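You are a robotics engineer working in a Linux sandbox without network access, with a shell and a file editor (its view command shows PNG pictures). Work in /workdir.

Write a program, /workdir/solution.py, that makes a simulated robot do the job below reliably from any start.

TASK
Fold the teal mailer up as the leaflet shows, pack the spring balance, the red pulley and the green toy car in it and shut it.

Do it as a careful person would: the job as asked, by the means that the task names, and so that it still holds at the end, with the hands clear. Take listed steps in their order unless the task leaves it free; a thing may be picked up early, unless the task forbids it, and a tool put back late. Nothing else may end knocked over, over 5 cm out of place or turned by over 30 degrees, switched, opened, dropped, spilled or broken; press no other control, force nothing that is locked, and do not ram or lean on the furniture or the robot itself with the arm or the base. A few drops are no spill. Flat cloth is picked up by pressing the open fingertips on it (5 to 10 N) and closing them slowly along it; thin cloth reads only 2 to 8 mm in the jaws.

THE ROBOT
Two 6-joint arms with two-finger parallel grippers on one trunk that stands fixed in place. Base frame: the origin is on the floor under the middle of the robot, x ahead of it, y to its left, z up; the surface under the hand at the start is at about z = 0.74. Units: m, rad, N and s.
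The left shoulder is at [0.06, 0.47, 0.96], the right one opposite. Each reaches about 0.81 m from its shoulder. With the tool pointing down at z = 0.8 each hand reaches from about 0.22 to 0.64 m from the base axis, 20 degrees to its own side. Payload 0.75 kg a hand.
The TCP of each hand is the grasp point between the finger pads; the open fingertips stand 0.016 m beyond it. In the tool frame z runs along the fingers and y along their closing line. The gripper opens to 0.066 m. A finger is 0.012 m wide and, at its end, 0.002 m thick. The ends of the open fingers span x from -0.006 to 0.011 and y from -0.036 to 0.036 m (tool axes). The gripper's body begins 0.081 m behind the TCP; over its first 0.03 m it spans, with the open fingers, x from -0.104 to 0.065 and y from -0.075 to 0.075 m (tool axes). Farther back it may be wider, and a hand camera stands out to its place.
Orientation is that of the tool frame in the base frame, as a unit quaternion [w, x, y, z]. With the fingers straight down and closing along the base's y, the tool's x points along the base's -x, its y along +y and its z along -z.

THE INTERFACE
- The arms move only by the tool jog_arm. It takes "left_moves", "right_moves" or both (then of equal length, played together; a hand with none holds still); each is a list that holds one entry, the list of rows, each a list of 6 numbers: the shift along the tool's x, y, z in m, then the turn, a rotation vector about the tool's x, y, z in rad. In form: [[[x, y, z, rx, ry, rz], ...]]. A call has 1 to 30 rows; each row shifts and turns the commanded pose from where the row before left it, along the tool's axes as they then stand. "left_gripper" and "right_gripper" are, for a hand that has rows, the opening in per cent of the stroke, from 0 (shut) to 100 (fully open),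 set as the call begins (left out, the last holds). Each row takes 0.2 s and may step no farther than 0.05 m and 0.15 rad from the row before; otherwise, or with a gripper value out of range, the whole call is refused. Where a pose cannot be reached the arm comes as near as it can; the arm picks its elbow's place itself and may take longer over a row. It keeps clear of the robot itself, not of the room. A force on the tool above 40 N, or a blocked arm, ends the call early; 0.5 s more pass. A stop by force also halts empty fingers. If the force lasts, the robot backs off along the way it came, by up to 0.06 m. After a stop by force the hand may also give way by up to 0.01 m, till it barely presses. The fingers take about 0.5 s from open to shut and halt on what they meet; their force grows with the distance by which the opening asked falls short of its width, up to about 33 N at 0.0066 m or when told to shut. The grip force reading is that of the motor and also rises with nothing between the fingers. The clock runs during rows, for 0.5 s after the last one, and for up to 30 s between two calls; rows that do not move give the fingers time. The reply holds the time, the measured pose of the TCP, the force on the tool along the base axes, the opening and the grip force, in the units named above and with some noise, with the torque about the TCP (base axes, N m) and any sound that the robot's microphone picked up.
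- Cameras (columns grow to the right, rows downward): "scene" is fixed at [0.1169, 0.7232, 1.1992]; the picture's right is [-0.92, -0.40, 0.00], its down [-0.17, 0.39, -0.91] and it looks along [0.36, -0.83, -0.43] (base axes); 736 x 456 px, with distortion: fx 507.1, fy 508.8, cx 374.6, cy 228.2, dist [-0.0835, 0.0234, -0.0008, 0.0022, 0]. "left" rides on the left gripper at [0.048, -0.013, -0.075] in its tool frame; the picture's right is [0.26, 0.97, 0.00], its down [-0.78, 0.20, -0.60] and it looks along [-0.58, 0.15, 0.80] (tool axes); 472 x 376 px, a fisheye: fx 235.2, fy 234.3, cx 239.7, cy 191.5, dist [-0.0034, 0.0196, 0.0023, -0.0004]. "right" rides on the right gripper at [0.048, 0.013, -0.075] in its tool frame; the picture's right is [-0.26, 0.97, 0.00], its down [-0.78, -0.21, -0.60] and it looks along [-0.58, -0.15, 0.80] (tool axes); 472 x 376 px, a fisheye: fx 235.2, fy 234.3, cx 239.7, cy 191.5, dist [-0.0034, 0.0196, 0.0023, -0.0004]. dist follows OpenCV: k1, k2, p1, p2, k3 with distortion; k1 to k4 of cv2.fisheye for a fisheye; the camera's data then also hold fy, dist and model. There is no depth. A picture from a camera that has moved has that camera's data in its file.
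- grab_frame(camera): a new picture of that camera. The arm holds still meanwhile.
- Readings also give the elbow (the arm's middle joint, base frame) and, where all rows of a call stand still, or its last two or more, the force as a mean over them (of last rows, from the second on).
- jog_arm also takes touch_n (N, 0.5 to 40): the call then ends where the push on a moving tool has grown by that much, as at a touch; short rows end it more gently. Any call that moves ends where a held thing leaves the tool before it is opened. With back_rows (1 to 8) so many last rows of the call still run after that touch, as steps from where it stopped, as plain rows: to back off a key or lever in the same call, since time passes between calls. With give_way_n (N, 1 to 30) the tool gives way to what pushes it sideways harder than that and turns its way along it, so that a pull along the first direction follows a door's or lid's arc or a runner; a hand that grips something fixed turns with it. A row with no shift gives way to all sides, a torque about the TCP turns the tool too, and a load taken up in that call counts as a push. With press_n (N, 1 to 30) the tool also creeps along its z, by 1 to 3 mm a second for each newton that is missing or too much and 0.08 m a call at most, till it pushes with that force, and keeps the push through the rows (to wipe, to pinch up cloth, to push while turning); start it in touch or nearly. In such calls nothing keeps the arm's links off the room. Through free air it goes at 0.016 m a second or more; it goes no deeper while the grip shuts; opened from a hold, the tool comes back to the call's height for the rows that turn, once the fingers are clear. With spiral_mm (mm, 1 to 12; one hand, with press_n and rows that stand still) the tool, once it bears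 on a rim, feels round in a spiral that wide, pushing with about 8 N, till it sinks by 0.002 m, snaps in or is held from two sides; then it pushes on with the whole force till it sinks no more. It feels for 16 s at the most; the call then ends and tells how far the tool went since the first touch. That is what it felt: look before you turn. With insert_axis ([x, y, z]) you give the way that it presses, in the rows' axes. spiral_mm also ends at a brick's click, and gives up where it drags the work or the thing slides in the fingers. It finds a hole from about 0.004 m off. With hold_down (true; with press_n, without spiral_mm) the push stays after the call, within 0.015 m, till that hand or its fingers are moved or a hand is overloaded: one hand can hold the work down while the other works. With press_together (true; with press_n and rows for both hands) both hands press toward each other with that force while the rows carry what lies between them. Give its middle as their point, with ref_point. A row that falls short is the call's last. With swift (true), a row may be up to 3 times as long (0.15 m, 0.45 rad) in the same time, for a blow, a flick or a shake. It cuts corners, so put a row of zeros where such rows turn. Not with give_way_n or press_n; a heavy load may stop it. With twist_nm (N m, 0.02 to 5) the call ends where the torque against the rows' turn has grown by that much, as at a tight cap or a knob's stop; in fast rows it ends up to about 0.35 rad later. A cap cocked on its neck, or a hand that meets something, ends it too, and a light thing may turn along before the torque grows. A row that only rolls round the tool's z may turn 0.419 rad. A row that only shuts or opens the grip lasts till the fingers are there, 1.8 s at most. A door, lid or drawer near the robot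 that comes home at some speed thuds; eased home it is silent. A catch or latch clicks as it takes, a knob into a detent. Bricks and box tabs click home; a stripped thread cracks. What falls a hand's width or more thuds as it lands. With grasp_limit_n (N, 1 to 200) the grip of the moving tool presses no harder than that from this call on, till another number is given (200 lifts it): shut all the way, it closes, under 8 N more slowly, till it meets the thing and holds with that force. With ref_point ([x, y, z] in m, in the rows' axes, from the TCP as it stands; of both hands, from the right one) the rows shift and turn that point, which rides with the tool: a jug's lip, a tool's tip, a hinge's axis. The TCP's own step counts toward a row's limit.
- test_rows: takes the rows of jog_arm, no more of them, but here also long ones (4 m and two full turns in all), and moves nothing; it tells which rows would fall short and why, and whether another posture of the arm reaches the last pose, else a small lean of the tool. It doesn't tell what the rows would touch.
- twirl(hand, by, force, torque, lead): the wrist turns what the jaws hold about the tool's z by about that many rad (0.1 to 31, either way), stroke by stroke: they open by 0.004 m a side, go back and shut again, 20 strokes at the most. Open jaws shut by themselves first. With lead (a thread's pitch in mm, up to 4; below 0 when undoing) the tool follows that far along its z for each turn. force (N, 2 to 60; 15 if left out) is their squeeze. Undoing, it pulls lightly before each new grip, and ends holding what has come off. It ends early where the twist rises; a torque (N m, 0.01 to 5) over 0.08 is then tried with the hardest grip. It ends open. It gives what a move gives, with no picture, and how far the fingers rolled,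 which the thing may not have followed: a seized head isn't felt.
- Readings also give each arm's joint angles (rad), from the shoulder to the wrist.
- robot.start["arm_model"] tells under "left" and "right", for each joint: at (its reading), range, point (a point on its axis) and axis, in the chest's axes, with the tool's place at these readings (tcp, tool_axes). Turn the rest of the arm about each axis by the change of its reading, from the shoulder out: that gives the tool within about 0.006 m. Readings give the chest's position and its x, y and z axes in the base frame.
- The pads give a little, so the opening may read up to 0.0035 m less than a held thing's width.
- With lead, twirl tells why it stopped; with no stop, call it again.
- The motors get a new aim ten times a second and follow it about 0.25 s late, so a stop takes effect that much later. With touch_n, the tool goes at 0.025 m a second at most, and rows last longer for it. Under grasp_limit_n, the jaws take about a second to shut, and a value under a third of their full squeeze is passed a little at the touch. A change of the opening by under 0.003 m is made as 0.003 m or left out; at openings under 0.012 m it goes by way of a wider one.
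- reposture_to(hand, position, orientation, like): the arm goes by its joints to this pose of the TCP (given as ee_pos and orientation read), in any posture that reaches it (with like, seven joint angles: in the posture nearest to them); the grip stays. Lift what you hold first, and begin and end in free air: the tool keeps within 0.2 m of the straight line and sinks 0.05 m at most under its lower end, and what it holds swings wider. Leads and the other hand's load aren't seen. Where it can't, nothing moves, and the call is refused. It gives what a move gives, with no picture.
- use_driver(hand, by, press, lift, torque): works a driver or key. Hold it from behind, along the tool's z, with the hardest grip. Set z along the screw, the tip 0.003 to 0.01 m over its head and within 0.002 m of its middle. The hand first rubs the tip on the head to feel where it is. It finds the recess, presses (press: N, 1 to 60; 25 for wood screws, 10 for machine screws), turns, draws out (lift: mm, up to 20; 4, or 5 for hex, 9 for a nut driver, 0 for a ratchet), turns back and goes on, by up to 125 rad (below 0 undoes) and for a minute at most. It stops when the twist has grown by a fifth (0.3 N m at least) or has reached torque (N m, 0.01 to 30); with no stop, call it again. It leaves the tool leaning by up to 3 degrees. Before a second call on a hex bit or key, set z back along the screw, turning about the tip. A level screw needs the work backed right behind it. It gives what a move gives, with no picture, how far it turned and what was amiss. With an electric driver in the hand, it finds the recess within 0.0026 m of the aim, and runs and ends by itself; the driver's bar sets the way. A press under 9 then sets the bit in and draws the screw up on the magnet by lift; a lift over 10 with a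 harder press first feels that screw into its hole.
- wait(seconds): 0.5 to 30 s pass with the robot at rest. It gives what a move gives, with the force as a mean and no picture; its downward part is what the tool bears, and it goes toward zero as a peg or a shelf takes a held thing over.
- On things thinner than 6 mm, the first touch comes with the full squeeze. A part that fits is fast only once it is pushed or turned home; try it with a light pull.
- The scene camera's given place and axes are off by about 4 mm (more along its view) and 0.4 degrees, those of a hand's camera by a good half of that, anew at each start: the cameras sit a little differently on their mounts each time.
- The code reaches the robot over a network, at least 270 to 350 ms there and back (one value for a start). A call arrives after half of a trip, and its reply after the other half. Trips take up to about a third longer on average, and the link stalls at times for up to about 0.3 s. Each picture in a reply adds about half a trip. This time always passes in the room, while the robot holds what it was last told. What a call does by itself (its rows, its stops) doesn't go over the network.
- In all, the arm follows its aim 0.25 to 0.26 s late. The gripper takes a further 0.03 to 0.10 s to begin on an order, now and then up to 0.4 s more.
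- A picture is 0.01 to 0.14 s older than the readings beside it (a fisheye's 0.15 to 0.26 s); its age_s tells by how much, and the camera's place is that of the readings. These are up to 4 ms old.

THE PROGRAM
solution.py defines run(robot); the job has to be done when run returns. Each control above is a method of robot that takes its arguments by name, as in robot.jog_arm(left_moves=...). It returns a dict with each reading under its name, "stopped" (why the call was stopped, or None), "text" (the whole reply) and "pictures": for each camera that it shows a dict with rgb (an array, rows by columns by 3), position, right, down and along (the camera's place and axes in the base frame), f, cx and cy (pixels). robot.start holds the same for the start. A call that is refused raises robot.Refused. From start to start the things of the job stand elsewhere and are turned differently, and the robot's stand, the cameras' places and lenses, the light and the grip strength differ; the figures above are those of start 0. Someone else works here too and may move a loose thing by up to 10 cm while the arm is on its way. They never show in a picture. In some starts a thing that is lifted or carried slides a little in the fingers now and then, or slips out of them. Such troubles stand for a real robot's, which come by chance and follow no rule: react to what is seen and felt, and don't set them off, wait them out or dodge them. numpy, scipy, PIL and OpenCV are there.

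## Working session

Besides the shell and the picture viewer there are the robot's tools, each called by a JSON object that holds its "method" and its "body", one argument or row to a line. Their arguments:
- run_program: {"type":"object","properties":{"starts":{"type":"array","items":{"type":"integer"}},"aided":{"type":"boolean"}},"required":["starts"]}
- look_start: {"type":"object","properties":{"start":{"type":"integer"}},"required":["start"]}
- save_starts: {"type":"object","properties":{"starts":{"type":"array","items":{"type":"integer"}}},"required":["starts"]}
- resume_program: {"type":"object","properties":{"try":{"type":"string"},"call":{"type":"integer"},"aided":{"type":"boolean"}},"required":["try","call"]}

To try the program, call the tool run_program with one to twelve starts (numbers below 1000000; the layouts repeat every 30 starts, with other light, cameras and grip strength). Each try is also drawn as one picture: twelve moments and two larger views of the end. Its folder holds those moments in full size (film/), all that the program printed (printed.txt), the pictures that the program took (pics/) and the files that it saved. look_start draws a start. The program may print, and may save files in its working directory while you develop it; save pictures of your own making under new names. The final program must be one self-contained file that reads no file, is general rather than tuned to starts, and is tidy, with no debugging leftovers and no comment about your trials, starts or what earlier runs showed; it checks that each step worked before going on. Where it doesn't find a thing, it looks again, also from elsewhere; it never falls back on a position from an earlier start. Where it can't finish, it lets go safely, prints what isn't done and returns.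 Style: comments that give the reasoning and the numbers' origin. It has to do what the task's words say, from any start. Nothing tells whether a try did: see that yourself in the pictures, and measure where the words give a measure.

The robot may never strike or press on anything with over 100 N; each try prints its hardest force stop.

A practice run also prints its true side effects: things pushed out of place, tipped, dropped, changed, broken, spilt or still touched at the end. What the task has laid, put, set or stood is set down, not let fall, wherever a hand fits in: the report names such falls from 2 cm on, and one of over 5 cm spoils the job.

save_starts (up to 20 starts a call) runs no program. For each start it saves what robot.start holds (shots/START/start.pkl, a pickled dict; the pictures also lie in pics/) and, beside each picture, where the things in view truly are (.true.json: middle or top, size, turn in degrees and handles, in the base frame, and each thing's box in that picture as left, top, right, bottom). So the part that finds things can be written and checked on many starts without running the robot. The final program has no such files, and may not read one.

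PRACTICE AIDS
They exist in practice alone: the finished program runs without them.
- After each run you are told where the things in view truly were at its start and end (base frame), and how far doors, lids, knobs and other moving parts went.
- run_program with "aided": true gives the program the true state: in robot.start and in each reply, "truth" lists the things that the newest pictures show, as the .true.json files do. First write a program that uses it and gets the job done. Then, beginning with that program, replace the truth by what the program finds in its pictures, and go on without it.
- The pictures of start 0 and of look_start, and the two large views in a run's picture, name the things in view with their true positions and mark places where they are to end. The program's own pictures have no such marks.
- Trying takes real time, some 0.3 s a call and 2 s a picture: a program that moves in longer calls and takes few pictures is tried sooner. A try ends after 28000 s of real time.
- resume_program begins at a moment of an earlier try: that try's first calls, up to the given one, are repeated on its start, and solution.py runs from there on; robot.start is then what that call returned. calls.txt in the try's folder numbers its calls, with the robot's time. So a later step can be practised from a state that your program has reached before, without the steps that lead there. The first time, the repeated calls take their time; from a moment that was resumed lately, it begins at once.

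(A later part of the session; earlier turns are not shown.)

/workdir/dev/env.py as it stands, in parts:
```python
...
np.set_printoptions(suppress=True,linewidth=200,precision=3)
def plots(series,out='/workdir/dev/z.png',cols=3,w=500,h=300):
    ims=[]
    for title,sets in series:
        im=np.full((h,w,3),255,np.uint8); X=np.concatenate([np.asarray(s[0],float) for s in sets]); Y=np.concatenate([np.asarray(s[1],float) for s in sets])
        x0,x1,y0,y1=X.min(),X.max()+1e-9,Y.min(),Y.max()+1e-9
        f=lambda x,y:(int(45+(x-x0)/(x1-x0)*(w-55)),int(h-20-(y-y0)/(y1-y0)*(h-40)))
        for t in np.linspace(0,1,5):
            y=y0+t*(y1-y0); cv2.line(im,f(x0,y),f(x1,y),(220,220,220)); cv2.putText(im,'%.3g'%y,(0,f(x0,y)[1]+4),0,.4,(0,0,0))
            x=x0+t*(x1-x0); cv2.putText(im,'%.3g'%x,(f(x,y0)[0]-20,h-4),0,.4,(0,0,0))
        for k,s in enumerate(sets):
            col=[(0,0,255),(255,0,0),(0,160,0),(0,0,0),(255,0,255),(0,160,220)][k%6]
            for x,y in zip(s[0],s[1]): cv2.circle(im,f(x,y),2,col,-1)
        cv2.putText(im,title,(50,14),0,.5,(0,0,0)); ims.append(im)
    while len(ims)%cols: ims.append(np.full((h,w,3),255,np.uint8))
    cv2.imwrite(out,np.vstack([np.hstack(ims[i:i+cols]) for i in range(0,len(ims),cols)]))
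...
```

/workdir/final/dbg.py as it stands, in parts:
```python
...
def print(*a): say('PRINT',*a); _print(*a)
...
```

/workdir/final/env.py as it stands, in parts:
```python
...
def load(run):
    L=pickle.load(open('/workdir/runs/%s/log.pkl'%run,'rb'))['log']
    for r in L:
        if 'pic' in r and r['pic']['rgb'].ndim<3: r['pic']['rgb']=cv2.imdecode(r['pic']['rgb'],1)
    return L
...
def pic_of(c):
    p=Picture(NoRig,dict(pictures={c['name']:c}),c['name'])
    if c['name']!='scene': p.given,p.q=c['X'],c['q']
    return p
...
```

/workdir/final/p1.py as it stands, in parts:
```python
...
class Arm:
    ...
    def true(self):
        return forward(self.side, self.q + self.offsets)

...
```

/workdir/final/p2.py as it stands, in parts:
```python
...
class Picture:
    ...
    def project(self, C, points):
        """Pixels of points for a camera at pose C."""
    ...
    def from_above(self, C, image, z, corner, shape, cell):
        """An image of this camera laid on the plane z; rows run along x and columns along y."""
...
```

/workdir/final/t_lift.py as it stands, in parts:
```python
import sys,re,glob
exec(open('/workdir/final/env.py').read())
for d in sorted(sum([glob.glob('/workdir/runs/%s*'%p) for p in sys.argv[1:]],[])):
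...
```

```bash
cd /workdir && cat final/env.py final/dbg.py final/mk.py final/e.py final/e1.py; awk '$1>=610' runs/069_start34/out.txt | cut -c1-200 | grep -E 'OBS|PRINT|GOOD|!' | head -80; ls runs/069_start34/pics | tail -70
```

```text
import sys,os,glob,pickle,time
exec(''.join(open('/workdir/final/p%d.py'%i).read() for i in(1,2,3,4)))
np.set_printoptions(suppress=True,linewidth=200,precision=2)
def load(run):
    L=pickle.load(open('/workdir/runs/%s/log.pkl'%run,'rb'))['log']
    for r in L:
        if 'pic' in r and r['pic']['rgb'].ndim<3: r['pic']['rgb']=cv2.imdecode(r['pic']['rgb'],1)
    return L
class NoRig: arms={}
def pic_of(c):
    p=Picture(NoRig,dict(pictures={c['name']:c}),c['name'])
    if c['name']!='scene': p.given,p.q=c['X'],c['q']
    return p
OLD={'front':'front','back':'back','lid':'lid','tuck':'tuck'}
for s in SIDES:
    for a,b in(('fear','front ear'),('bear','back ear'),('outer','outer'),('top','top'),('inner','inner'),('wing','wing')): OLD[a+s[0].upper()]=s+' '+b
def new(d): return {OLD.get(k,k):float(v) for k,v in d.items() if OLD.get(k,k) in PANELS}
def short(k): w=k.split(); return k if len(w)==1 else (w[1] if len(w)==2 else w[1][0]+'ear')+w[0][0].upper()


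# ---------------- development logging ----------------
import sys,base64,zlib,traceback,pickle,time
np.set_printoptions(suppress=True,linewidth=200,precision=1)
LONG={'front wall':'front','back wall':'back','tuck flap':'tuck'}
for _s in SIDES: LONG.update({_s+' outer wall':_s+' outer',_s+' wall top':_s+' top',_s+' inner wall':_s+' inner',_s+' lid wing':_s+' wing'})
def short(k): w=k.split(); return k if len(w)==1 else (w[1] if len(w)==2 else w[1][0]+'ear')+w[0][0].upper()
OUT=[]; LOG=[]; STATES={}; D=dict(n=0,last={},D=np.eye(4)); VERB=False
def say(*a): OUT.append('%d '%D['n']+' '.join(str(x) for x in a))
_print=print
def print(*a): say('PRINT',*a); _print(*a)
def truth_ang(tr): return {LONG.get(t['name'][12:],t['name'][12:]):t['now'] for t in tr or [] if t['name'].startswith('teal mailer ') and 'now' in t}
def merged(n):
    T={}
    for r in LOG[-n:]:
        for t in r.get('truth') or []: T[t['name']]=t
    return list(T.values())
def truth_M(tr):
    T={t['name']:t for t in tr}; a=[(0,0)]; b=[T['teal mailer']['centre'][:2]]; y=[]
    for n,p,ax in(('front wall',(-54,0),90),('back wall',(54,0),-90),('left outer wall',(0,88.2),0),('right outer wall',(0,-88.2),180)):
        t=T.get('teal mailer '+n)
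        if t: a.append(p); b.append(t['pivot'][:2]); y.append((np.degrees(np.arctan2(t['axis'][1],t['axis'][0]))-ax+180)%360-180)
    R=Rz(np.mean(y+[T['teal mailer']['yaw']+90])); return pose(R,[*(np.mean(b,0)-R[:2,:2]@np.mean(a,0)/1e3),.74])
def has_mailer(tr): return any(t['name']=='teal mailer' for t in tr)
def who():
    f=sys._getframe(2); out=[]
    while f and len(out)<2:
        n=f.f_code.co_name
        if n not in('go','shift','move','_move','<lambda>'): out.append(n)
        f=f.f_back
    return '<'.join(out)
def _call(rig,name,_f=Rig.call,**kw):
    try: r=_f(rig,name,**kw)
    finally: D['n']+=1
    D['reply']=r
    if name!='grab_frame':
        D['last']=r
        notes=[ln for ln in r['text'].split('\n') if not ln.startswith(('clock','left_','right_','chest','left joints','right joints','stops so far'))]
        if notes and name=='jog_arm': say('   !',' | '.join(notes)[:260])
    return r
Rig.call=_call
def _move(rig,goals,*a,_f=Rig.move,**kw):
    tag=who(); ok=_f(rig,goals,*a,**kw); Mi=inv(rig.mailer); A=rig.arms
    LOG.append(dict(n=D['n'],tag=tag,clock=D['last'].get('clock'),M=rig.mailer,truth=D['last'].get('truth') if VERB else None,arms={h:dict(q=x.q,goal=x.goal,true=x.true(),gap=x.gap,force=x.force) for h,x in A.items()}))
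    say(tag,*['%s at%s e%s F%s g%.1f/%.0f'%(h[0],apply(Mi@A[h].true(),A[h].point)*1e3,Mi[:3,:3]@(apply(A[h].true(),A[h].point)-apply(A[h].goal,A[h].point))*1e3,np.round(Mi[:3,:3]@A[h].force).astype(int),A[h].gap,D['last'].get(h+'_grasp_force',0)) for h in goals],
        ' '.join('%s:%.0f'%(short(k),v) for k,v in sorted(truth_ang(D['last'].get('truth')).items()) if abs(v)>=2) if VERB else '')
    return ok
Rig.move=_move
def _look(rig,cam,_f=Rig.look):
    p=_f(rig,cam); c=D['reply']['pictures'][cam]
    LOG.append(dict(n=D['n'],tag=who(),pic=dict(c,name=cam,X=p.given,q=p.q,rgb=cv2.imencode('.jpg',c['rgb'],[1,96,cv2.IMWRITE_JPEG_SAMPLING_FACTOR,cv2.IMWRITE_JPEG_SAMPLING_FACTOR_444])[1]),truth=D['reply'].get('truth'),T=rig.camera_pose(p),M=rig.mailer,ang=dict(rig.angles)))
    return p
Rig.look=_look
def support(v,M,a,_f=support):
    s=_f(v,M,a); D['seen']=(s>.5).mean(); return s
def search_widely(*a,_f=search_widely): say('WIDE SEARCH',round(D['seen'],2)); return _f(*a)
def observe(rig,*outcomes,_f=observe,**kw):
    M0,a0=rig.mailer,dict(rig.angles); n=3-sum(map(rig.busy,SIDES)); tag=who()
    try: _f(rig,*outcomes,**kw)
    finally:
        tr=merged(n); d=to_planar(inv(M0)@rig.mailer); out='OBS %s t%d seen %.2f moved %.0f %.0f %.1f'%(tag,D['last'].get('clock',0),D.get('seen',0),d[0]*1e3,d[1]*1e3,np.degrees(d[2])); Mt=None; At=truth_ang(tr); ex=outcomes[0] if outcomes else {}
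        if has_mailer(tr):
            Mt=D['D']@truth_M(tr); e=to_planar(inv(Mt)@rig.mailer)
            if np.hypot(*e[:2])>.002 or abs(e[2])>.015: out+=' ERR %.1f %.1f %.1f'%(e[0]*1e3,e[1]*1e3,np.degrees(e[2]))
        LOG.append(dict(n=D['n'],tag=tag,obs=n,M0=M0,Mt=Mt,ang0=a0,outcomes=outcomes,known=dict(rig.known),angt=At))
        say(out,*['%s:%.0f/%.0f'%(short(k),v,At.get(k,-99)) for k,v in rig.angles.items() if k in ex or(k in At and abs(v-At[k])>5)])
def calibrate(rig,_f=calibrate):
    m=_f(rig); D['misfit']=m; return m
def add_sighting(rig,p,_f=add_sighting):
    t=time.process_time(); r=_f(rig,p); say('SIGHT',p.camera,r,len(rig.sightings),len(rig.places),'misfit %.1f'%max(D.get('misfit',[0])),to_planar(rig.mailer)*(1e3,1e3,57.3),'%.1fs'%(time.process_time()-t)); return r
def choose_bench(rig,room,_f=choose_bench): _f(rig,room); say('BENCH',to_planar(rig.bench)*(1e3,1e3,57.3),'board',to_planar(rig.board)*(1e3,1e3,57.3))
def find_good(p,C,good,plane,reach,_f=find_good,**kw):
    P=_f(p,C,good,plane,reach,**kw); t=[t for t in merged(1) if good.name in t['name']]
    if P is None: say('GOOD',good.name,who(),None); return P
    e=to_planar(inv(D['D']@pose(Rz(t[0]['yaw']),t[0]['centre']))@P) if t else np.zeros(3)
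    say('GOOD',good.name,who(),np.round(apply(inv(D['rig'].mailer),P[:3,3])*1e3),'rel',np.round(to_planar(inv(plane)@P)*(1e3,1e3,57.3)) if reach==.09 else '','err',np.round(e[:2]*1e3),round((np.degrees(e[2])+90)%180-90),t and t[0].get('tilt')); return P
def snapshot(rig,name):
    d={k:v for k,v in rig.__dict__.items() if k not in('robot','arms','hold','load','sightings')}; d['arms']={h:dict(a.__dict__) for h,a in rig.arms.items()}
    d['hold']=rig.hold and (rig.hold.side,rig.hold.how.__name__,rig.hold.force); d['n']=D['n']; d['D']=D['D']
    STATES[name]=pickle.dumps(d); say('== state',name)
FAKE={h+k:v for h in SIDES for k,v in(('_ee_pos',[.3,0,1]),('_orientation',[0,0,1,0]),('_joint angles',[1]*7),('_finger_gap',0),('_force',[0,0,0]))}
def restore(robot):
    if 'left_ee_pos' not in robot.start: robot.start.update(FAKE)
    rig=Rig(robot); d=pickle.loads(zlib.decompress(base64.b64decode(STATE))); D['n'],D['D']=d.pop('n'),d.pop('D'); arms=d.pop('arms'); h=d.pop('hold'); rig.__dict__.update(d)
    for s in arms: rig.arms[s].__dict__.update(arms[s])
    rig.hold=h and Hold(h[0],globals()[h[1]],h[2]); return rig
def carry_out(rig,stage,_f=carry_out):
    try: _f(rig,stage)
    except Exception: say('Error '+' < '.join(f.name+':%d'%f.lineno for f in traceback.extract_tb(sys.exc_info()[2])[::-1][:6])); raise
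    if stage is lay_out and has_mailer(merged(3)): D['D']=rig.mailer@inv(truth_M(merged(3))); say('D',to_planar(inv(rig.mailer)@D['D']@rig.mailer)*(1e3,1e3,57.3),'dq',np.r_[rig.arms['left'].offsets,rig.arms['right'].offsets]*1e3)
    snapshot(rig,stage.__name__)
_run,_Rig=run,Rig
def run(robot):
    global Rig
    rig=D['rig']=restore(robot) if STATE else Rig(robot)
    Rig=lambda r:rig
    try: main(rig,Hand(rig,'left'),Hand(rig,'right'))
    except Exception: say('Error '+' < '.join(f.name+':%d'%f.lineno for f in traceback.extract_tb(sys.exc_info()[2])[::-1][:5])+' '+traceback.format_exc().strip().split('\n')[-1]); _print(OUT[-1][-200:])
    Rig=_Rig; snapshot(rig,'end'); pickle.dump(dict(log=LOG,states=STATES),open('log.pkl','wb')); open('out.txt','w').write('\n'.join(OUT)+'\n')
def stages(rig,first=0,last=99): STAGES[:]=STAGES[first:last]; _run(rig.robot)
#!/usr/bin/env python3
# mk.py            -> pure final solution.py
# mk.py e.py [run state] -> dev build with logging (final/dbg.py) and main() from e.py
import sys,pickle,zlib,base64,glob,os
os.chdir('/workdir/final')
src=''.join(open('p%d.py'%i).read() for i in(1,2,3,4))
if len(sys.argv)>1:
    st=None
    if len(sys.argv)>2:
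        d=glob.glob('/workdir/runs/%s'%sys.argv[2])[0]; raw=pickle.load(open(d+'/log.pkl','rb'))['states'][sys.argv[3]]
        st=base64.b64encode(zlib.compress(raw)).decode(); print('resume',os.path.basename(d),'call',pickle.loads(raw)['n'])
    src+=open('dbg.py').read()+open(sys.argv[1]).read()+'\nSTATE=%r\n'%st
compile(src,'s','exec'); open('/workdir/solution.py','w').write(src)
def main(rig,left,right): stages(rig)
def main(rig,left,right): stages(rig,7)
612 GOOD green toy car locate<seek [  81. -315.   22.] rel  err [ 3. -1.] 0 0
614 GOOD green toy car locate<seek [  80. -313.   22.] rel  err [ 3. -3.] 1 0
619 GOOD green toy car pick<pack [  79. -314.   22.] rel [-1.  0. -0.] err [ 4. -3.] 1 0
624    ! stopped in row 16 (right hand): the held thing left the tool; the commanded pose is now the measured one
624 PRINT Setback (green toy car): it slipped out
634 OBS pack<pack_goods t1384 seen 0.98 moved 1 -0 -0.0
637 GOOD green toy car locate<seek None
639 GOOD green toy car locate<seek None
641 GOOD green toy car locate<seek None
643 GOOD green toy car locate<seek None
646 GOOD green toy car locate<seek None
648 GOOD green toy car locate<seek None
650 GOOD green toy car locate<seek None
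651 GOOD green toy car locate<seek None
651 PRINT Beginning afresh: the green toy car is not to be seen
658 OBS carry_out<carry_out t1439 seen 0.99 moved -0 0 -0.0
661 GOOD green toy car locate<seek None
663 GOOD green toy car locate<seek None
665 GOOD green toy car locate<seek None
667 GOOD green toy car locate<seek [ -60. -165.   22.] rel  err [ 13. -22.] -4 167
667 GOOD green toy car locate<seek [ -55. -178.    0.] rel  err [  3. -13.] -4 167
669 GOOD green toy car locate<seek None
671 GOOD green toy car locate<seek None
673 GOOD green toy car locate<seek None
675 GOOD green toy car locate<seek None
676 GOOD green toy car locate<seek None
676 PRINT Beginning afresh: the green toy car is not to be seen
683 OBS carry_out<carry_out t1494 seen 0.98 moved 0 -0 0.0
686 GOOD green toy car locate<seek None
688 GOOD green toy car locate<seek None
690 GOOD green toy car locate<seek None
692 GOOD green toy car locate<seek None
695 GOOD green toy car locate<seek None
697 GOOD green toy car locate<seek None
699 GOOD green toy car locate<seek None
700 GOOD green toy car locate<seek None
700 PRINT Stopped: the green toy car is not to be seen. Not done: pack the goods; shut the lid
663_right.json
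663_right.png
676_left.json
676_left.png
677_right.json
677_right.png
678_scene.json
678_scene.png
681_right.json
681_right.png
683_right.json
683_right.png
685_right.json
685_right.png
687_right.json
687_right.png
690_right.json
690_right.png
692_right.json
692_right.png
694_right.json
694_right.png
695_right.json
695_right.png
700_left.json
700_left.png
701_right.json
701_right.png
702_scene.json
702_scene.png
705_right.json
705_right.png
707_right.json
707_right.png
709_right.json
709_right.png
711_right.json
711_right.png
713_right.json
713_right.png
715_right.json
715_right.png
717_right.json
717_right.png
719_right.json
719_right.png
720_right.json
720_right.png
725_left.json
725_left.png
726_right.json
726_right.png
727_scene.json
727_scene.png
730_right.json
730_right.png
732_right.json
732_right.png
734_right.json
734_right.png
736_right.json
736_right.png
739_right.json
739_right.png
741_right.json
741_right.png
743_right.json
743_right.png
744_right.json
744_right.png
```

```bash
cd /workdir && cat > /tmp/a.py <<'E'
exec(open('/workdir/final/env.py').read())
L=load('069_start34')
P=[r for r in L if 'pic' in r and r['n']>=612 and r['n']<=676 and r['pic']['name']=='right']
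ims=[]
for r in P[:20]:
    im=r['pic']['rgb'].copy(); p=pic_of(r['pic'])
    px=p.project(r['T'],np.array([[.289,-.127,.75]]))[0]
    cv2.circle(im,(int(px[0]),int(px[1])),50,(255,0,255),1)
    cv2.putText(im,str(r['n']),(5,20),0,.7,(255,255,0),2); ims.append(im)
while len(ims)%4: ims.append(ims[0]*0)
ims=ims[3:15]
cv2.imwrite('/workdir/dev/z.png',np.vstack([np.hstack(ims[i:i+4]) for i in range(0,12,4)])[...,::-1])
E
python3 /tmp/a.py; cat runs/069_start34/printed.txt; grep -n "" runs/069_start34/calls.txt | sed -n 615,630p | cut -c1-250
```

```text
Setback (green toy car): it slipped out
Beginning afresh: the green toy car is not to be seen
Beginning afresh: the green toy car is not to be seen
Stopped: the green toy car is not to be seen. Not done: pack the goods; shut the lid
615:615 1355.2 s jog_arm
616:616 1356.7 s jog_arm
617:617 1357.7 s jog_arm
618:618 1358.8 s jog_arm
619:619 1359.2 s grab_frame
620:620 1361.1 s jog_arm
621:621 1363.0 s jog_arm
622:622 1364.5 s jog_arm
623:623 1365.7 s jog_arm
624:624 1370.1 s jog_arm
625:625 1371.5 s jog_arm
626:626 1373.4 s jog_arm
627:627 1377.1 s jog_arm
628:628 1378.2 s reposture_to
629:629 1381.9 s jog_arm
630:630 1382.9 s reposture_to
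```

View /workdir/dev/z.png

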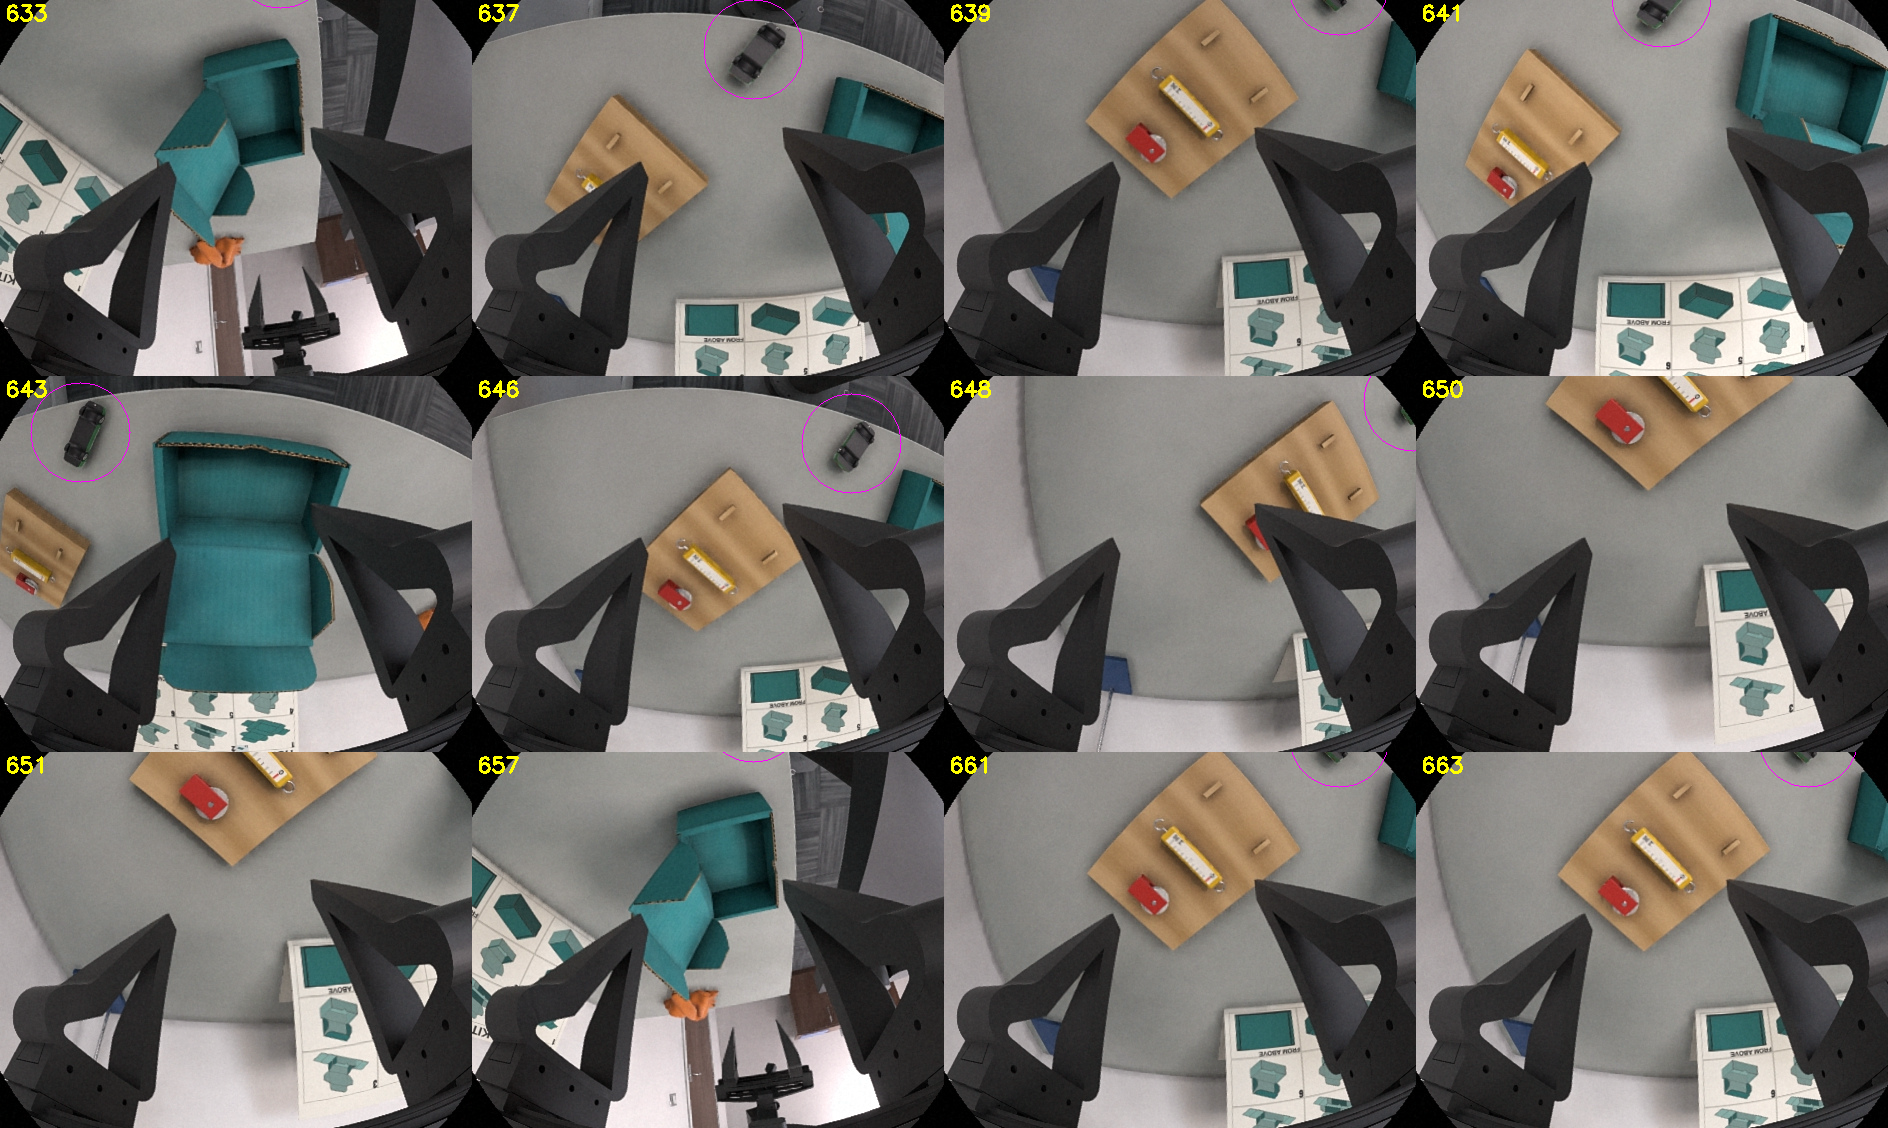

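```bash
cd /workdir && cat > /tmp/a.py <<'E'
exec(open('/workdir/final/env.py').read())
import json,collections
L=load('069_start34')
P=[r for r in L if 'pic' in r and r['n'] in(637,641,643,646,667,669) and r['pic']['name']=='right']
ims=[]
for r in P:
    im=r['pic']['rgb']; p=pic_of(r['pic'])
    top=p.from_above(r['T'],im.astype(np.float32),.76,(.289-.07,-.127-.07),(280,280),.0005)
    ims.append(np.nan_to_num(top).astype(np.uint8))
    print(r['n'],r['T'][:3,3],[t for t in r['truth'] if 'car' in t['name']][:1])
cv2.imwrite('/workdir/dev/z.png',cv2.resize(np.vstack([np.hstack(ims[i:i+3]) for i in range(0,6,3)])[...,::-1],None,fx=1.6,fy=1.6))
N=collections.defaultdict(list)
for f in glob.glob('/workdir/shots/*/pics/*.true.json'):
    d=json.load(open(f)); d=d if isinstance(d,list) else d.get('things',d)
    for t in d:
        if not t['name'].startswith('teal mailer'): N[t['name']].append((t.get('centre') or t.get('middle') or t.get('top'),t.get('size')))
for k,v in N.items():
    c=np.array([x[0] for x in v if x[0]]); print(k,len(v),v[0][1],c.min(0) if len(c) else '',c.max(0) if len(c) else '')
E
python3 /tmp/a.py; ls runs/060_start9; cat runs/060_start9/printed.txt | tail -5
```

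```text
637 [ 0.31 -0.16  1.02] [{'name': 'green toy car', 'centre': [0.289, -0.127, 0.747], 'size': [0.076, 0.03, 0.016], 'yaw': 149.0, 'tilt': 167, 'foot_top_z': [0.73, 0.764]}]
641 [ 0.37 -0.12  1.03] [{'name': 'green toy car', 'centre': [0.289, -0.127, 0.747], 'size': [0.076, 0.03, 0.016], 'yaw': 149.0, 'tilt': 167, 'foot_top_z': [0.73, 0.764]}]
643 [0.25 0.04 1.  ] [{'name': 'green toy car', 'centre': [0.289, -0.127, 0.747], 'size': [0.076, 0.03, 0.016], 'yaw': 149.0, 'tilt': 167, 'foot_top_z': [0.73, 0.764]}]
646 [ 0.31 -0.3   1.04] [{'name': 'green toy car', 'centre': [0.289, -0.127, 0.747], 'size': [0.076, 0.03, 0.016], 'yaw': 149.0, 'tilt': 167, 'foot_top_z': [0.73, 0.764]}]
667 [0.25 0.04 1.  ] [{'name': 'green toy car', 'centre': [0.289, -0.127, 0.747], 'size': [0.076, 0.03, 0.016], 'yaw': 149.0, 'tilt': 167, 'foot_top_z': [0.73, 0.764]}]
669 [ 0.26 -0.11  0.94] [{'name': 'green toy car', 'centre': [0.289, -0.127, 0.747], 'size': [0.076, 0.03, 0.016], 'yaw': 149.0, 'tilt': 167, 'foot_top_z': [0.73, 0.764]}]
spring balance 90 [0.119, 0.02, 0.017] [ 0.37 -0.36  0.77] [ 0.55 -0.14  0.77]
red pulley 90 [0.051, 0.034, 0.017] [ 0.34 -0.4   0.77] [ 0.6  -0.08  0.77]
green toy car 90 [0.076, 0.03, 0.016] [ 0.31 -0.41  0.77] [ 0.6  -0.19  0.77]
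green car rear left wheel 27 None [ 0.33 -0.4   0.77] [ 0.48 -0.18  0.77]
goods board 60 [0.16, 0.22, 0.029] [ 0.36 -0.34  0.75] [ 0.53 -0.14  0.75]
green car front left wheel 21 None [ 0.36 -0.4   0.77] [ 0.47 -0.2   0.77]
green car front right wheel 15 None [ 0.29 -0.32  0.77] [ 0.41 -0.21  0.77]
green car rear right wheel 12 None [ 0.34 -0.31  0.77] [ 0.45 -0.19  0.77]
calls.txt
film
film.png
log.pkl
out.txt
pics
printed.txt
solution.py
```

View /workdir/dev/z.png

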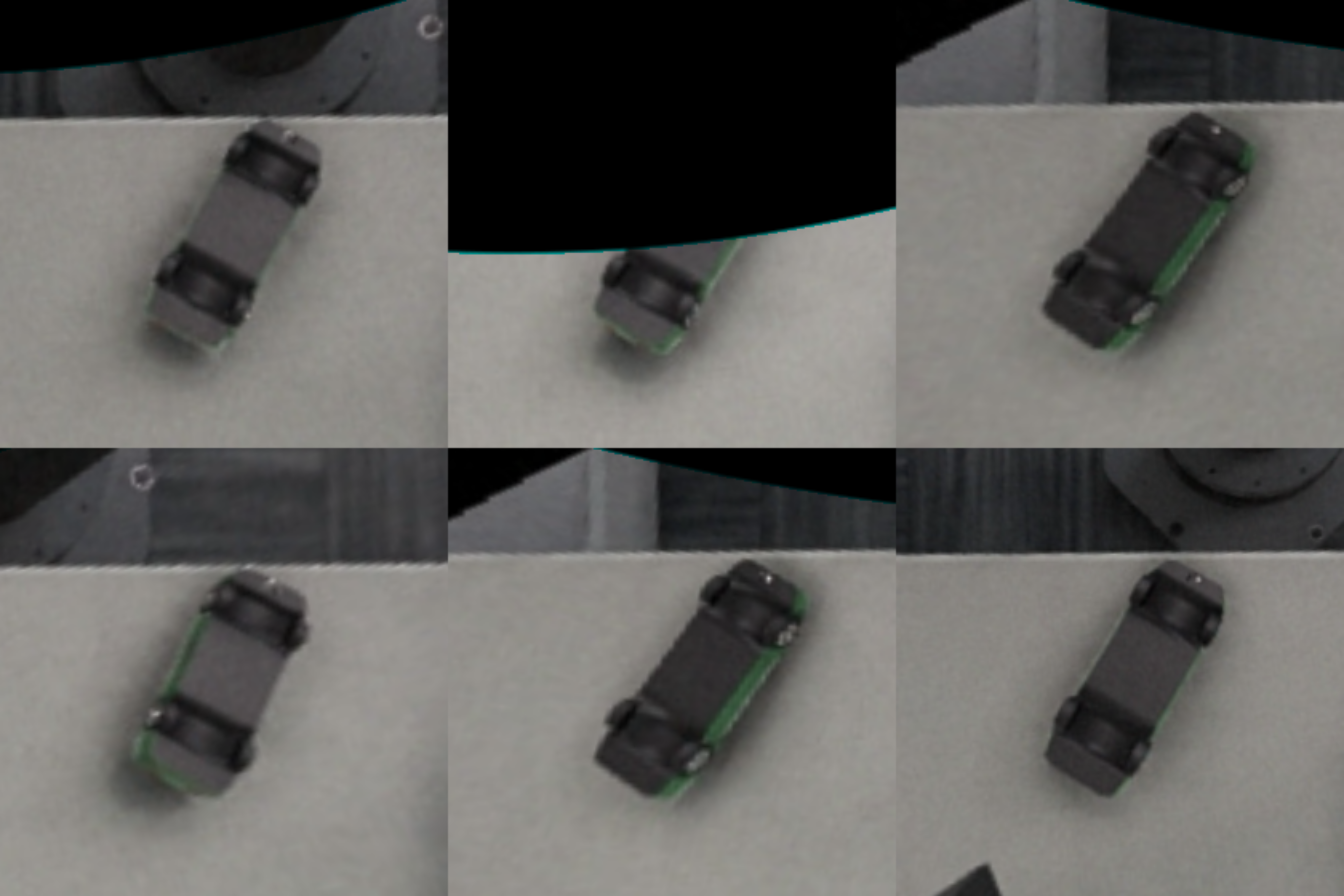

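```bash
cd /workdir && sed -n 1,330p final/p3.py
```

```text
# ==================================================================================================
# Keeping clear of things
# ==================================================================================================

def prism(near, far):
    """Points on the edges between two rectangles of the tool frame.

    Each is (x from, x to, y from, y to, depth behind the fingertips), in mm.
    """
    a, b = ([vec(r[i], r[j], 16 - r[4]) for i, j in ((0, 2), (1, 2), (1, 3), (0, 3))]
            for r in (near, far))
    edges = [*zip(a, b), *zip(a, a[1:] + a[:1]), *zip(b, b[1:] + b[:1])]
    points = [np.linspace(p, q, int(np.linalg.norm(p - q) / 16) + 2) for p, q in edges]
    return np.unique(np.vstack(points).round(), axis=0) / 1e3


# The gripper's shape, from its description and from pictures of it: a tapering finger; then the
# finger rail, the small camera, the large camera and the wrist; then the longest thing carried.
FINGER = np.vstack([prism((-3, 8, 0, 2, 0), (-24, 27, 5, 25, 60)),
                    prism((-24, 27, 5, 25, 60), (-20, 20, 6, 26, 92))])
GRIPPER = np.vstack([prism((-22, 22, -76, 76, 92), (-22, 22, -76, 76, 122)),
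                     prism((22, 65, -25, 25, 91), (22, 65, -25, 25, 111)),
                     prism((-102, -60, -22, 22, 112), (-114, -40, -22, 22, 160)),
                     prism((-36, 30, -22, 22, 122), (-35, 35, -35, 35, 235))])
CARRIED = prism((-65, 65, -15, 15, -8), (-65, 65, -15, 15, 16))
# The table, the robot's own stand and the strip where the leaflet stands, as boxes.
FURNITURE = [(np.eye(4), vec(-9, -9, -9), vec(9, 9, TABLE)),
             (np.eye(4), vec(-9, -9, 0), vec(.175, 9, .835)),
             (np.eye(4), vec(.61, -.1, 0), vec(9, 9, .98))]
MARGIN = .022       # covers the calibration's error and the arm's lag on a fast move


def shell(side, q, gap, loaded=False):
    """Points on hand and forearm."""
    T, elbow, wrist = links(side, q)
    finger, forearm = FINGER + (0, gap / 2e3, 0), np.linspace(wrist, elbow, 8)
    hand = np.vstack([finger, finger * (1, -1, 1), GRIPPER] + [CARRIED] * loaded)
    return np.vstack([apply(T, hand)] + [forearm + d for d in np.r_[np.eye(3), -np.eye(3)] * .035])


def card_boxes(rig):
    return [(inv(rig.mailer @ F), vec(*PANELS[name].outline.min(0), 0) / 1e3,
             vec(*PANELS[name].outline.max(0), CARD) / 1e3)
            for name, F in frames(rig.angles).items()]


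def distance_to(boxes, points):
    """Each point's distance to the nearest box, given as (into its frame, low, high corner)."""
    return np.min([np.linalg.norm(p - np.clip(p, low, high), axis=-1)
                   for T, low, high in boxes for p in [apply(T, points)]], 0)


def off_card(rig, side, T, gap):
    """How far a hand at T is from the walls and the lid; -1 if the arm cannot bend to get there."""
    q = joints(side, T)
    if q is None or q[2] < .3:
        return -1
    return distance_to(card_boxes(rig)[1:], shell(side, q, gap)).min()


def route(rig, side, T, gap, loaded):
    """A way to T that is straight in the joints, which avoids the wrist's singularity.

    Where it passes too near something, it is bent through poses above and beside its two ends.
    """
    ends = [rig.arms[side].goal, T]
    start, end = (joints(side, E) for E in ends)
    if start is None or end is None:
        raise Setback('out of reach')
    boxes = FURNITURE + card_boxes(rig)
    if rig.board is not None:       # 3 cm above it takes in the goods
        boxes.append((inv(rig.board), -vec(*BOARD_SIZE / 2e3, .03), vec(*BOARD_SIZE / 2e3, .03)))
    other = rig.arms[OTHER[side]]
    other_arm = cKDTree(shell(other.side, joints(other.side, other.goal), other.gap))

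    def clearance(postures):
        points = np.array([shell(side, q, gap, loaded) for q in postures])
        to_arm = other_arm.query(points, distance_upper_bound=.06)[0] - .02
        return np.minimum(to_arm, distance_to(boxes, points)).min(-1)

    def way(via):
        corners = [start] + [q for q in via if q is not None] + [end]
        # The weights are the joints' levers in decimetres, so the hand steps by about a centimetre.
        return [a + (b - a) * t for a, b in zip(corners, corners[1:])
                for t in steps(0, 1, .1 / (max(abs(b - a) * (4, 4, 3, 1.5, 2, 1)) + 1e-7))]

    def rate(via):
        clear = clearance(way(via))
        return (np.maximum(1 - clear / MARGIN, 0) ** 3).sum() + .015 * len(clear), clear.min(), via

    best, enough = rate([None, None]), min(MARGIN, *clearance([start, end])) - .003
    for i in (1, 0, 1):
        if best[1] > enough:
            break
        for u, v, z in itertools.product((0, -.04), (0, .06, .13, .2), (0, .05, .12)):
            q = joints(side, pose(p=rig.mailer[:3, :3] @ (u, LEFTWARD[side] * v, z)) @ ends[i])
            if q is None or q[2] < .35 or np.min([q - JOINT_LOW, JOINT_HIGH - q]) < .05:
                continue
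            via = [q if j == i else old for j, old in enumerate(best[2])]
            best = min(best, rate(via), key=lambda rated: rated[0])
    return [forward(side, q) for q in way(best[2])]


# ==================================================================================================
# A hand at the mailer
# ==================================================================================================

OUTER, INNER = 1, -1        # of two fingers that close along v


def tip_at(R, p, point=MIDDLE):
    """The pose with axes R that puts a point of the tool at p (mm)."""
    return pose(R, vec(*p) / 1e3 - R @ point)


def jaws(v, z, rise, gap=0, finger=0, u=-9, lean=None):
    """A hand that comes from its own side and closes across the side wall, one tip at (u, v, z).

    When steep it leans toward the front, else its large camera would land on the upright lid.
    """
    if lean is None:
        lean = np.interp(rise, (45, 80), (0, 21))
    c, s = cos_sin(rise)
    middle = vec(u, v, z) - finger * gap / 2 * vec(0, s, -c)
    return tip_at(aim(90, rise, (-1, 0, 0)) @ Ry(-lean), middle)


class Hand:
    """One hand, addressed in the mailer's frame. All is written for the left hand and mirrored for
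    the right one, so that v always points to the hand's own side."""

    def __init__(self, rig, side):
        self.rig, self.side, self.arm = rig, side, rig.arms[side]
        self.mirror = vec(1, LEFTWARD[side], 1)

    def own(self, panel):
        return f'{self.side} {panel}'

    def mirrored(self, T):
        return T * np.outer(vec(*self.mirror, 1), vec(*self.mirror, 1))

    def world(self, T):
        return self.rig.mailer @ self.mirrored(T)

    def local(self, T):
        return self.mirrored(inv(self.rig.mailer) @ T)

    def goal(self):
        return self.local(self.arm.goal)

    def work_with(self, point):
        self.arm.point = point * self.mirror

    def place(self):
        return apply(self.local(self.arm.true()), self.arm.point * self.mirror) * 1e3

    def error(self):
        return self.place() - apply(self.goal(), self.arm.point * self.mirror) * 1e3

    def upward_force(self):
        return self.arm.force[2]

    def go(self, poses=None, push=None, gap=None, **options):
        """Moves through one pose or a list (or stays), with a new push (N) and opening (mm)."""
        rig, arm = self.rig, self.arm
        if poses is None:
            goals = [arm.goal]
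        else:
            goals = [self.world(T) for T in (poses if isinstance(poses, list) else [poses])]
        if gap is not None:
            arm.opening = float(np.clip(gap, 0, OPEN))
            options[self.side + '_gripper'] = arm.opening / OPEN * 100
        if push is not None:
            options['push'] = {self.side: rig.mailer[:3, :3] @ (push * self.mirror)}
        if rig.move({self.side: goals}, **options):
            return
        # The robot stops when something leaves the jaws, also card that only slid through them.
        # That takes the weight off the holding hand, too.
        if rig.hold and rig.hold.side != self.side:
            Hand(rig, rig.hold.side).bear(rig.hold.force)
        if rig.load:
            raise Setback('it slipped out')
        nearest = np.argmin([apart(T, arm.goal)[0] for T in goals])
        rig.move({self.side: goals[nearest:]}, **options)

    def shift(self, u=0, v=0, z=0, **options):
        self.go(moved(self.goal(), u, v, z), **options)

    def travel(self, T, gap=None):
        """Goes a long way through free air."""
        self.arm.push = np.zeros(3)
        width = self.arm.gap if gap is None else gap
        way = route(self.rig, self.side, self.world(T), width, bool(self.rig.load))
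        self.go([self.local(W) for W in way], gap=gap, step=.045, turn=.14, free=True)
        if not self.arm.command_known:
            self.rig.anchor(self.side, self.arm.command)

    def arrive(self, poses, **options):
        """Goes the last bit through free air and gets there exactly."""
        self.go(poses, free=True, **options)
        self.rig.settle(self.side)

    def dwell(self, seconds):
        """Card creeps while it is held bent; after 30 s it takes no more set."""
        self.rig.call('wait', seconds=seconds)
        self.go()

    def touch(self, T, above):
        """Feels down for a surface expected at pose T; returns how far above T it was met (mm).

        The steps are worth about 4 N each at this posture, which stands out from the friction.
        """
        J = jacobian(self.side, self.arm.q, self.arm.point)[:, 2]
        step = np.clip(4e3 * (J * J / STIFFNESS).sum(), 1, 3)
        self.go(moved(T, z=above + step), step=.004)
        limit = max(self.upward_force() + 4, 6.5)
        for height in np.arange(above, -4 - 3 * step, -step):
            self.go(moved(T, z=height))
            if self.upward_force() > limit:
                height += self.error()[2]
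                self.arm.goal = self.arm.true()
                return height
        raise Setback('nothing under the fingertips')

    def bear(self, force):
        """Presses down. Joint friction can swallow part of the push, which is then made up."""
        self.arm.push = np.zeros(3)
        self.go(push=(0, 0, -force), rows=3, still=1)
        missing = force + 2 - self.upward_force()
        if missing > 4:
            self.go(push=(0, 0, -force - min(missing, force / 2)), rows=2, still=1)

    def pinch(self, T, clear):
        """Takes a free flap between the pads, coming along the fingers from `clear` mm away."""
        self.work_with(MIDDLE)
        self.travel(backed(T, clear), 50)
        self.arrive(T)
        self.go(gap=0, still=3)
        if self.arm.gap < 1:        # the 3 mm card reads about 2 mm
            raise Setback('the flap is not between the fingers')

    def unpinch(self, clear):
        self.go(gap=30, still=2)
        self.go(backed(self.goal(), clear))


# ==================================================================================================
# Holding the mailer down
# ==================================================================================================
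# Card slides on the table at about 0.3 of the load, and a crease takes 2 to 4 N to bend. So a hand
# that presses needs 10 to 15 N. Each way of holding returns its force.

@dataclass
class Hold:
    side: str
    how: object
    force: float


def press_on(hand, R, p, point, force, high):
    T = tip_at(R, p, point)
    hand.work_with(point)
    hand.travel(moved(T, 0, high * .3, high), 0)
    hand.arrive(moved(T, z=10))
    hand.touch(T, 2.5)
    hand.bear(force)
    return force


def hold_flap(hand):
    """On the flat side flap, out of the way of the front and back wall."""
    return press_on(hand, aim(90, 60), (0, 160, CARD), vec(.009, 0, TIP), 15, 70)


def hold_floor(hand):
    """Inside on the floor. Far to the left the right arm does not reach the middle, and may stay
    nearer to its own side as long as the ears there are not folded in."""
    v = 15
    if hand.side == 'right' and hand.rig.angles['right back ear'] < 20:
        v = np.interp(hand.rig.mailer[1, 3], (.09, .2), (15, 58))
    return press_on(hand, aim(100, 58, (0, 0, 1)), (-16, v, CARD), vec(-.004, 0, TIP), 15, 90)


def hold_ridge(hand):
    """On top of a rolled side wall. At 50 degrees the finger rail is 12 mm clear of the tuck."""
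    return press_on(hand, aim(90, 50, (-1, 0, 0)), (-5, 84, 64), MIDDLE, 10, 40)


WALL_GRIP = jaws(84.8, 46, 90, u=-20, lean=34)


def hold_wall(hand):
    """Grips a rolled side wall, which also keeps the box from turning."""
    hand.work_with(MIDDLE)
    hand.travel(moved(WALL_GRIP, -20, 0, 55), 36)
    hand.arrive(WALL_GRIP)
    hand.go(gap=0, still=3)
    if hand.arm.gap < 4:        # the double wall is 10 mm thick
        raise Setback('the wall is not between the fingers')
    hand.go(push=(0, 0, -5), rows=2, still=1)
    return 5


def release(rig):
    """Takes the holding hand off the mailer."""
    if not rig.hold:
        return
    hand, how, rig.hold = Hand(rig, rig.hold.side), rig.hold.how, None
    hand.go(push=(0, 0, 0), rows=2)
    if how is hold_wall:
        hand.go(gap=36, still=2)
        hand.shift(-20, 0, 60)
        return
    hand.shift(z=7, rows=2)
    if how is hold_ridge:       # shut fingertips can wedge on the ridge and would lift the box
        hand.go(gap=12, still=2)
    hand.go(backed(hand.goal(), -80 / hand.goal()[2, 2]))


# ==================================================================================================
# Moving the mailer on the table
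# ==================================================================================================

SLIDING = 5     # N on a fingertip: its pad holds at about 1 of the load, the card slides at 0.3


def haul(rig, sides):
    """The arms give 3 mm a newton sideways, so push is added till the fingertips have arrived."""
    arms = [rig.arms[side] for side in sides]
    for _ in range(4):
```

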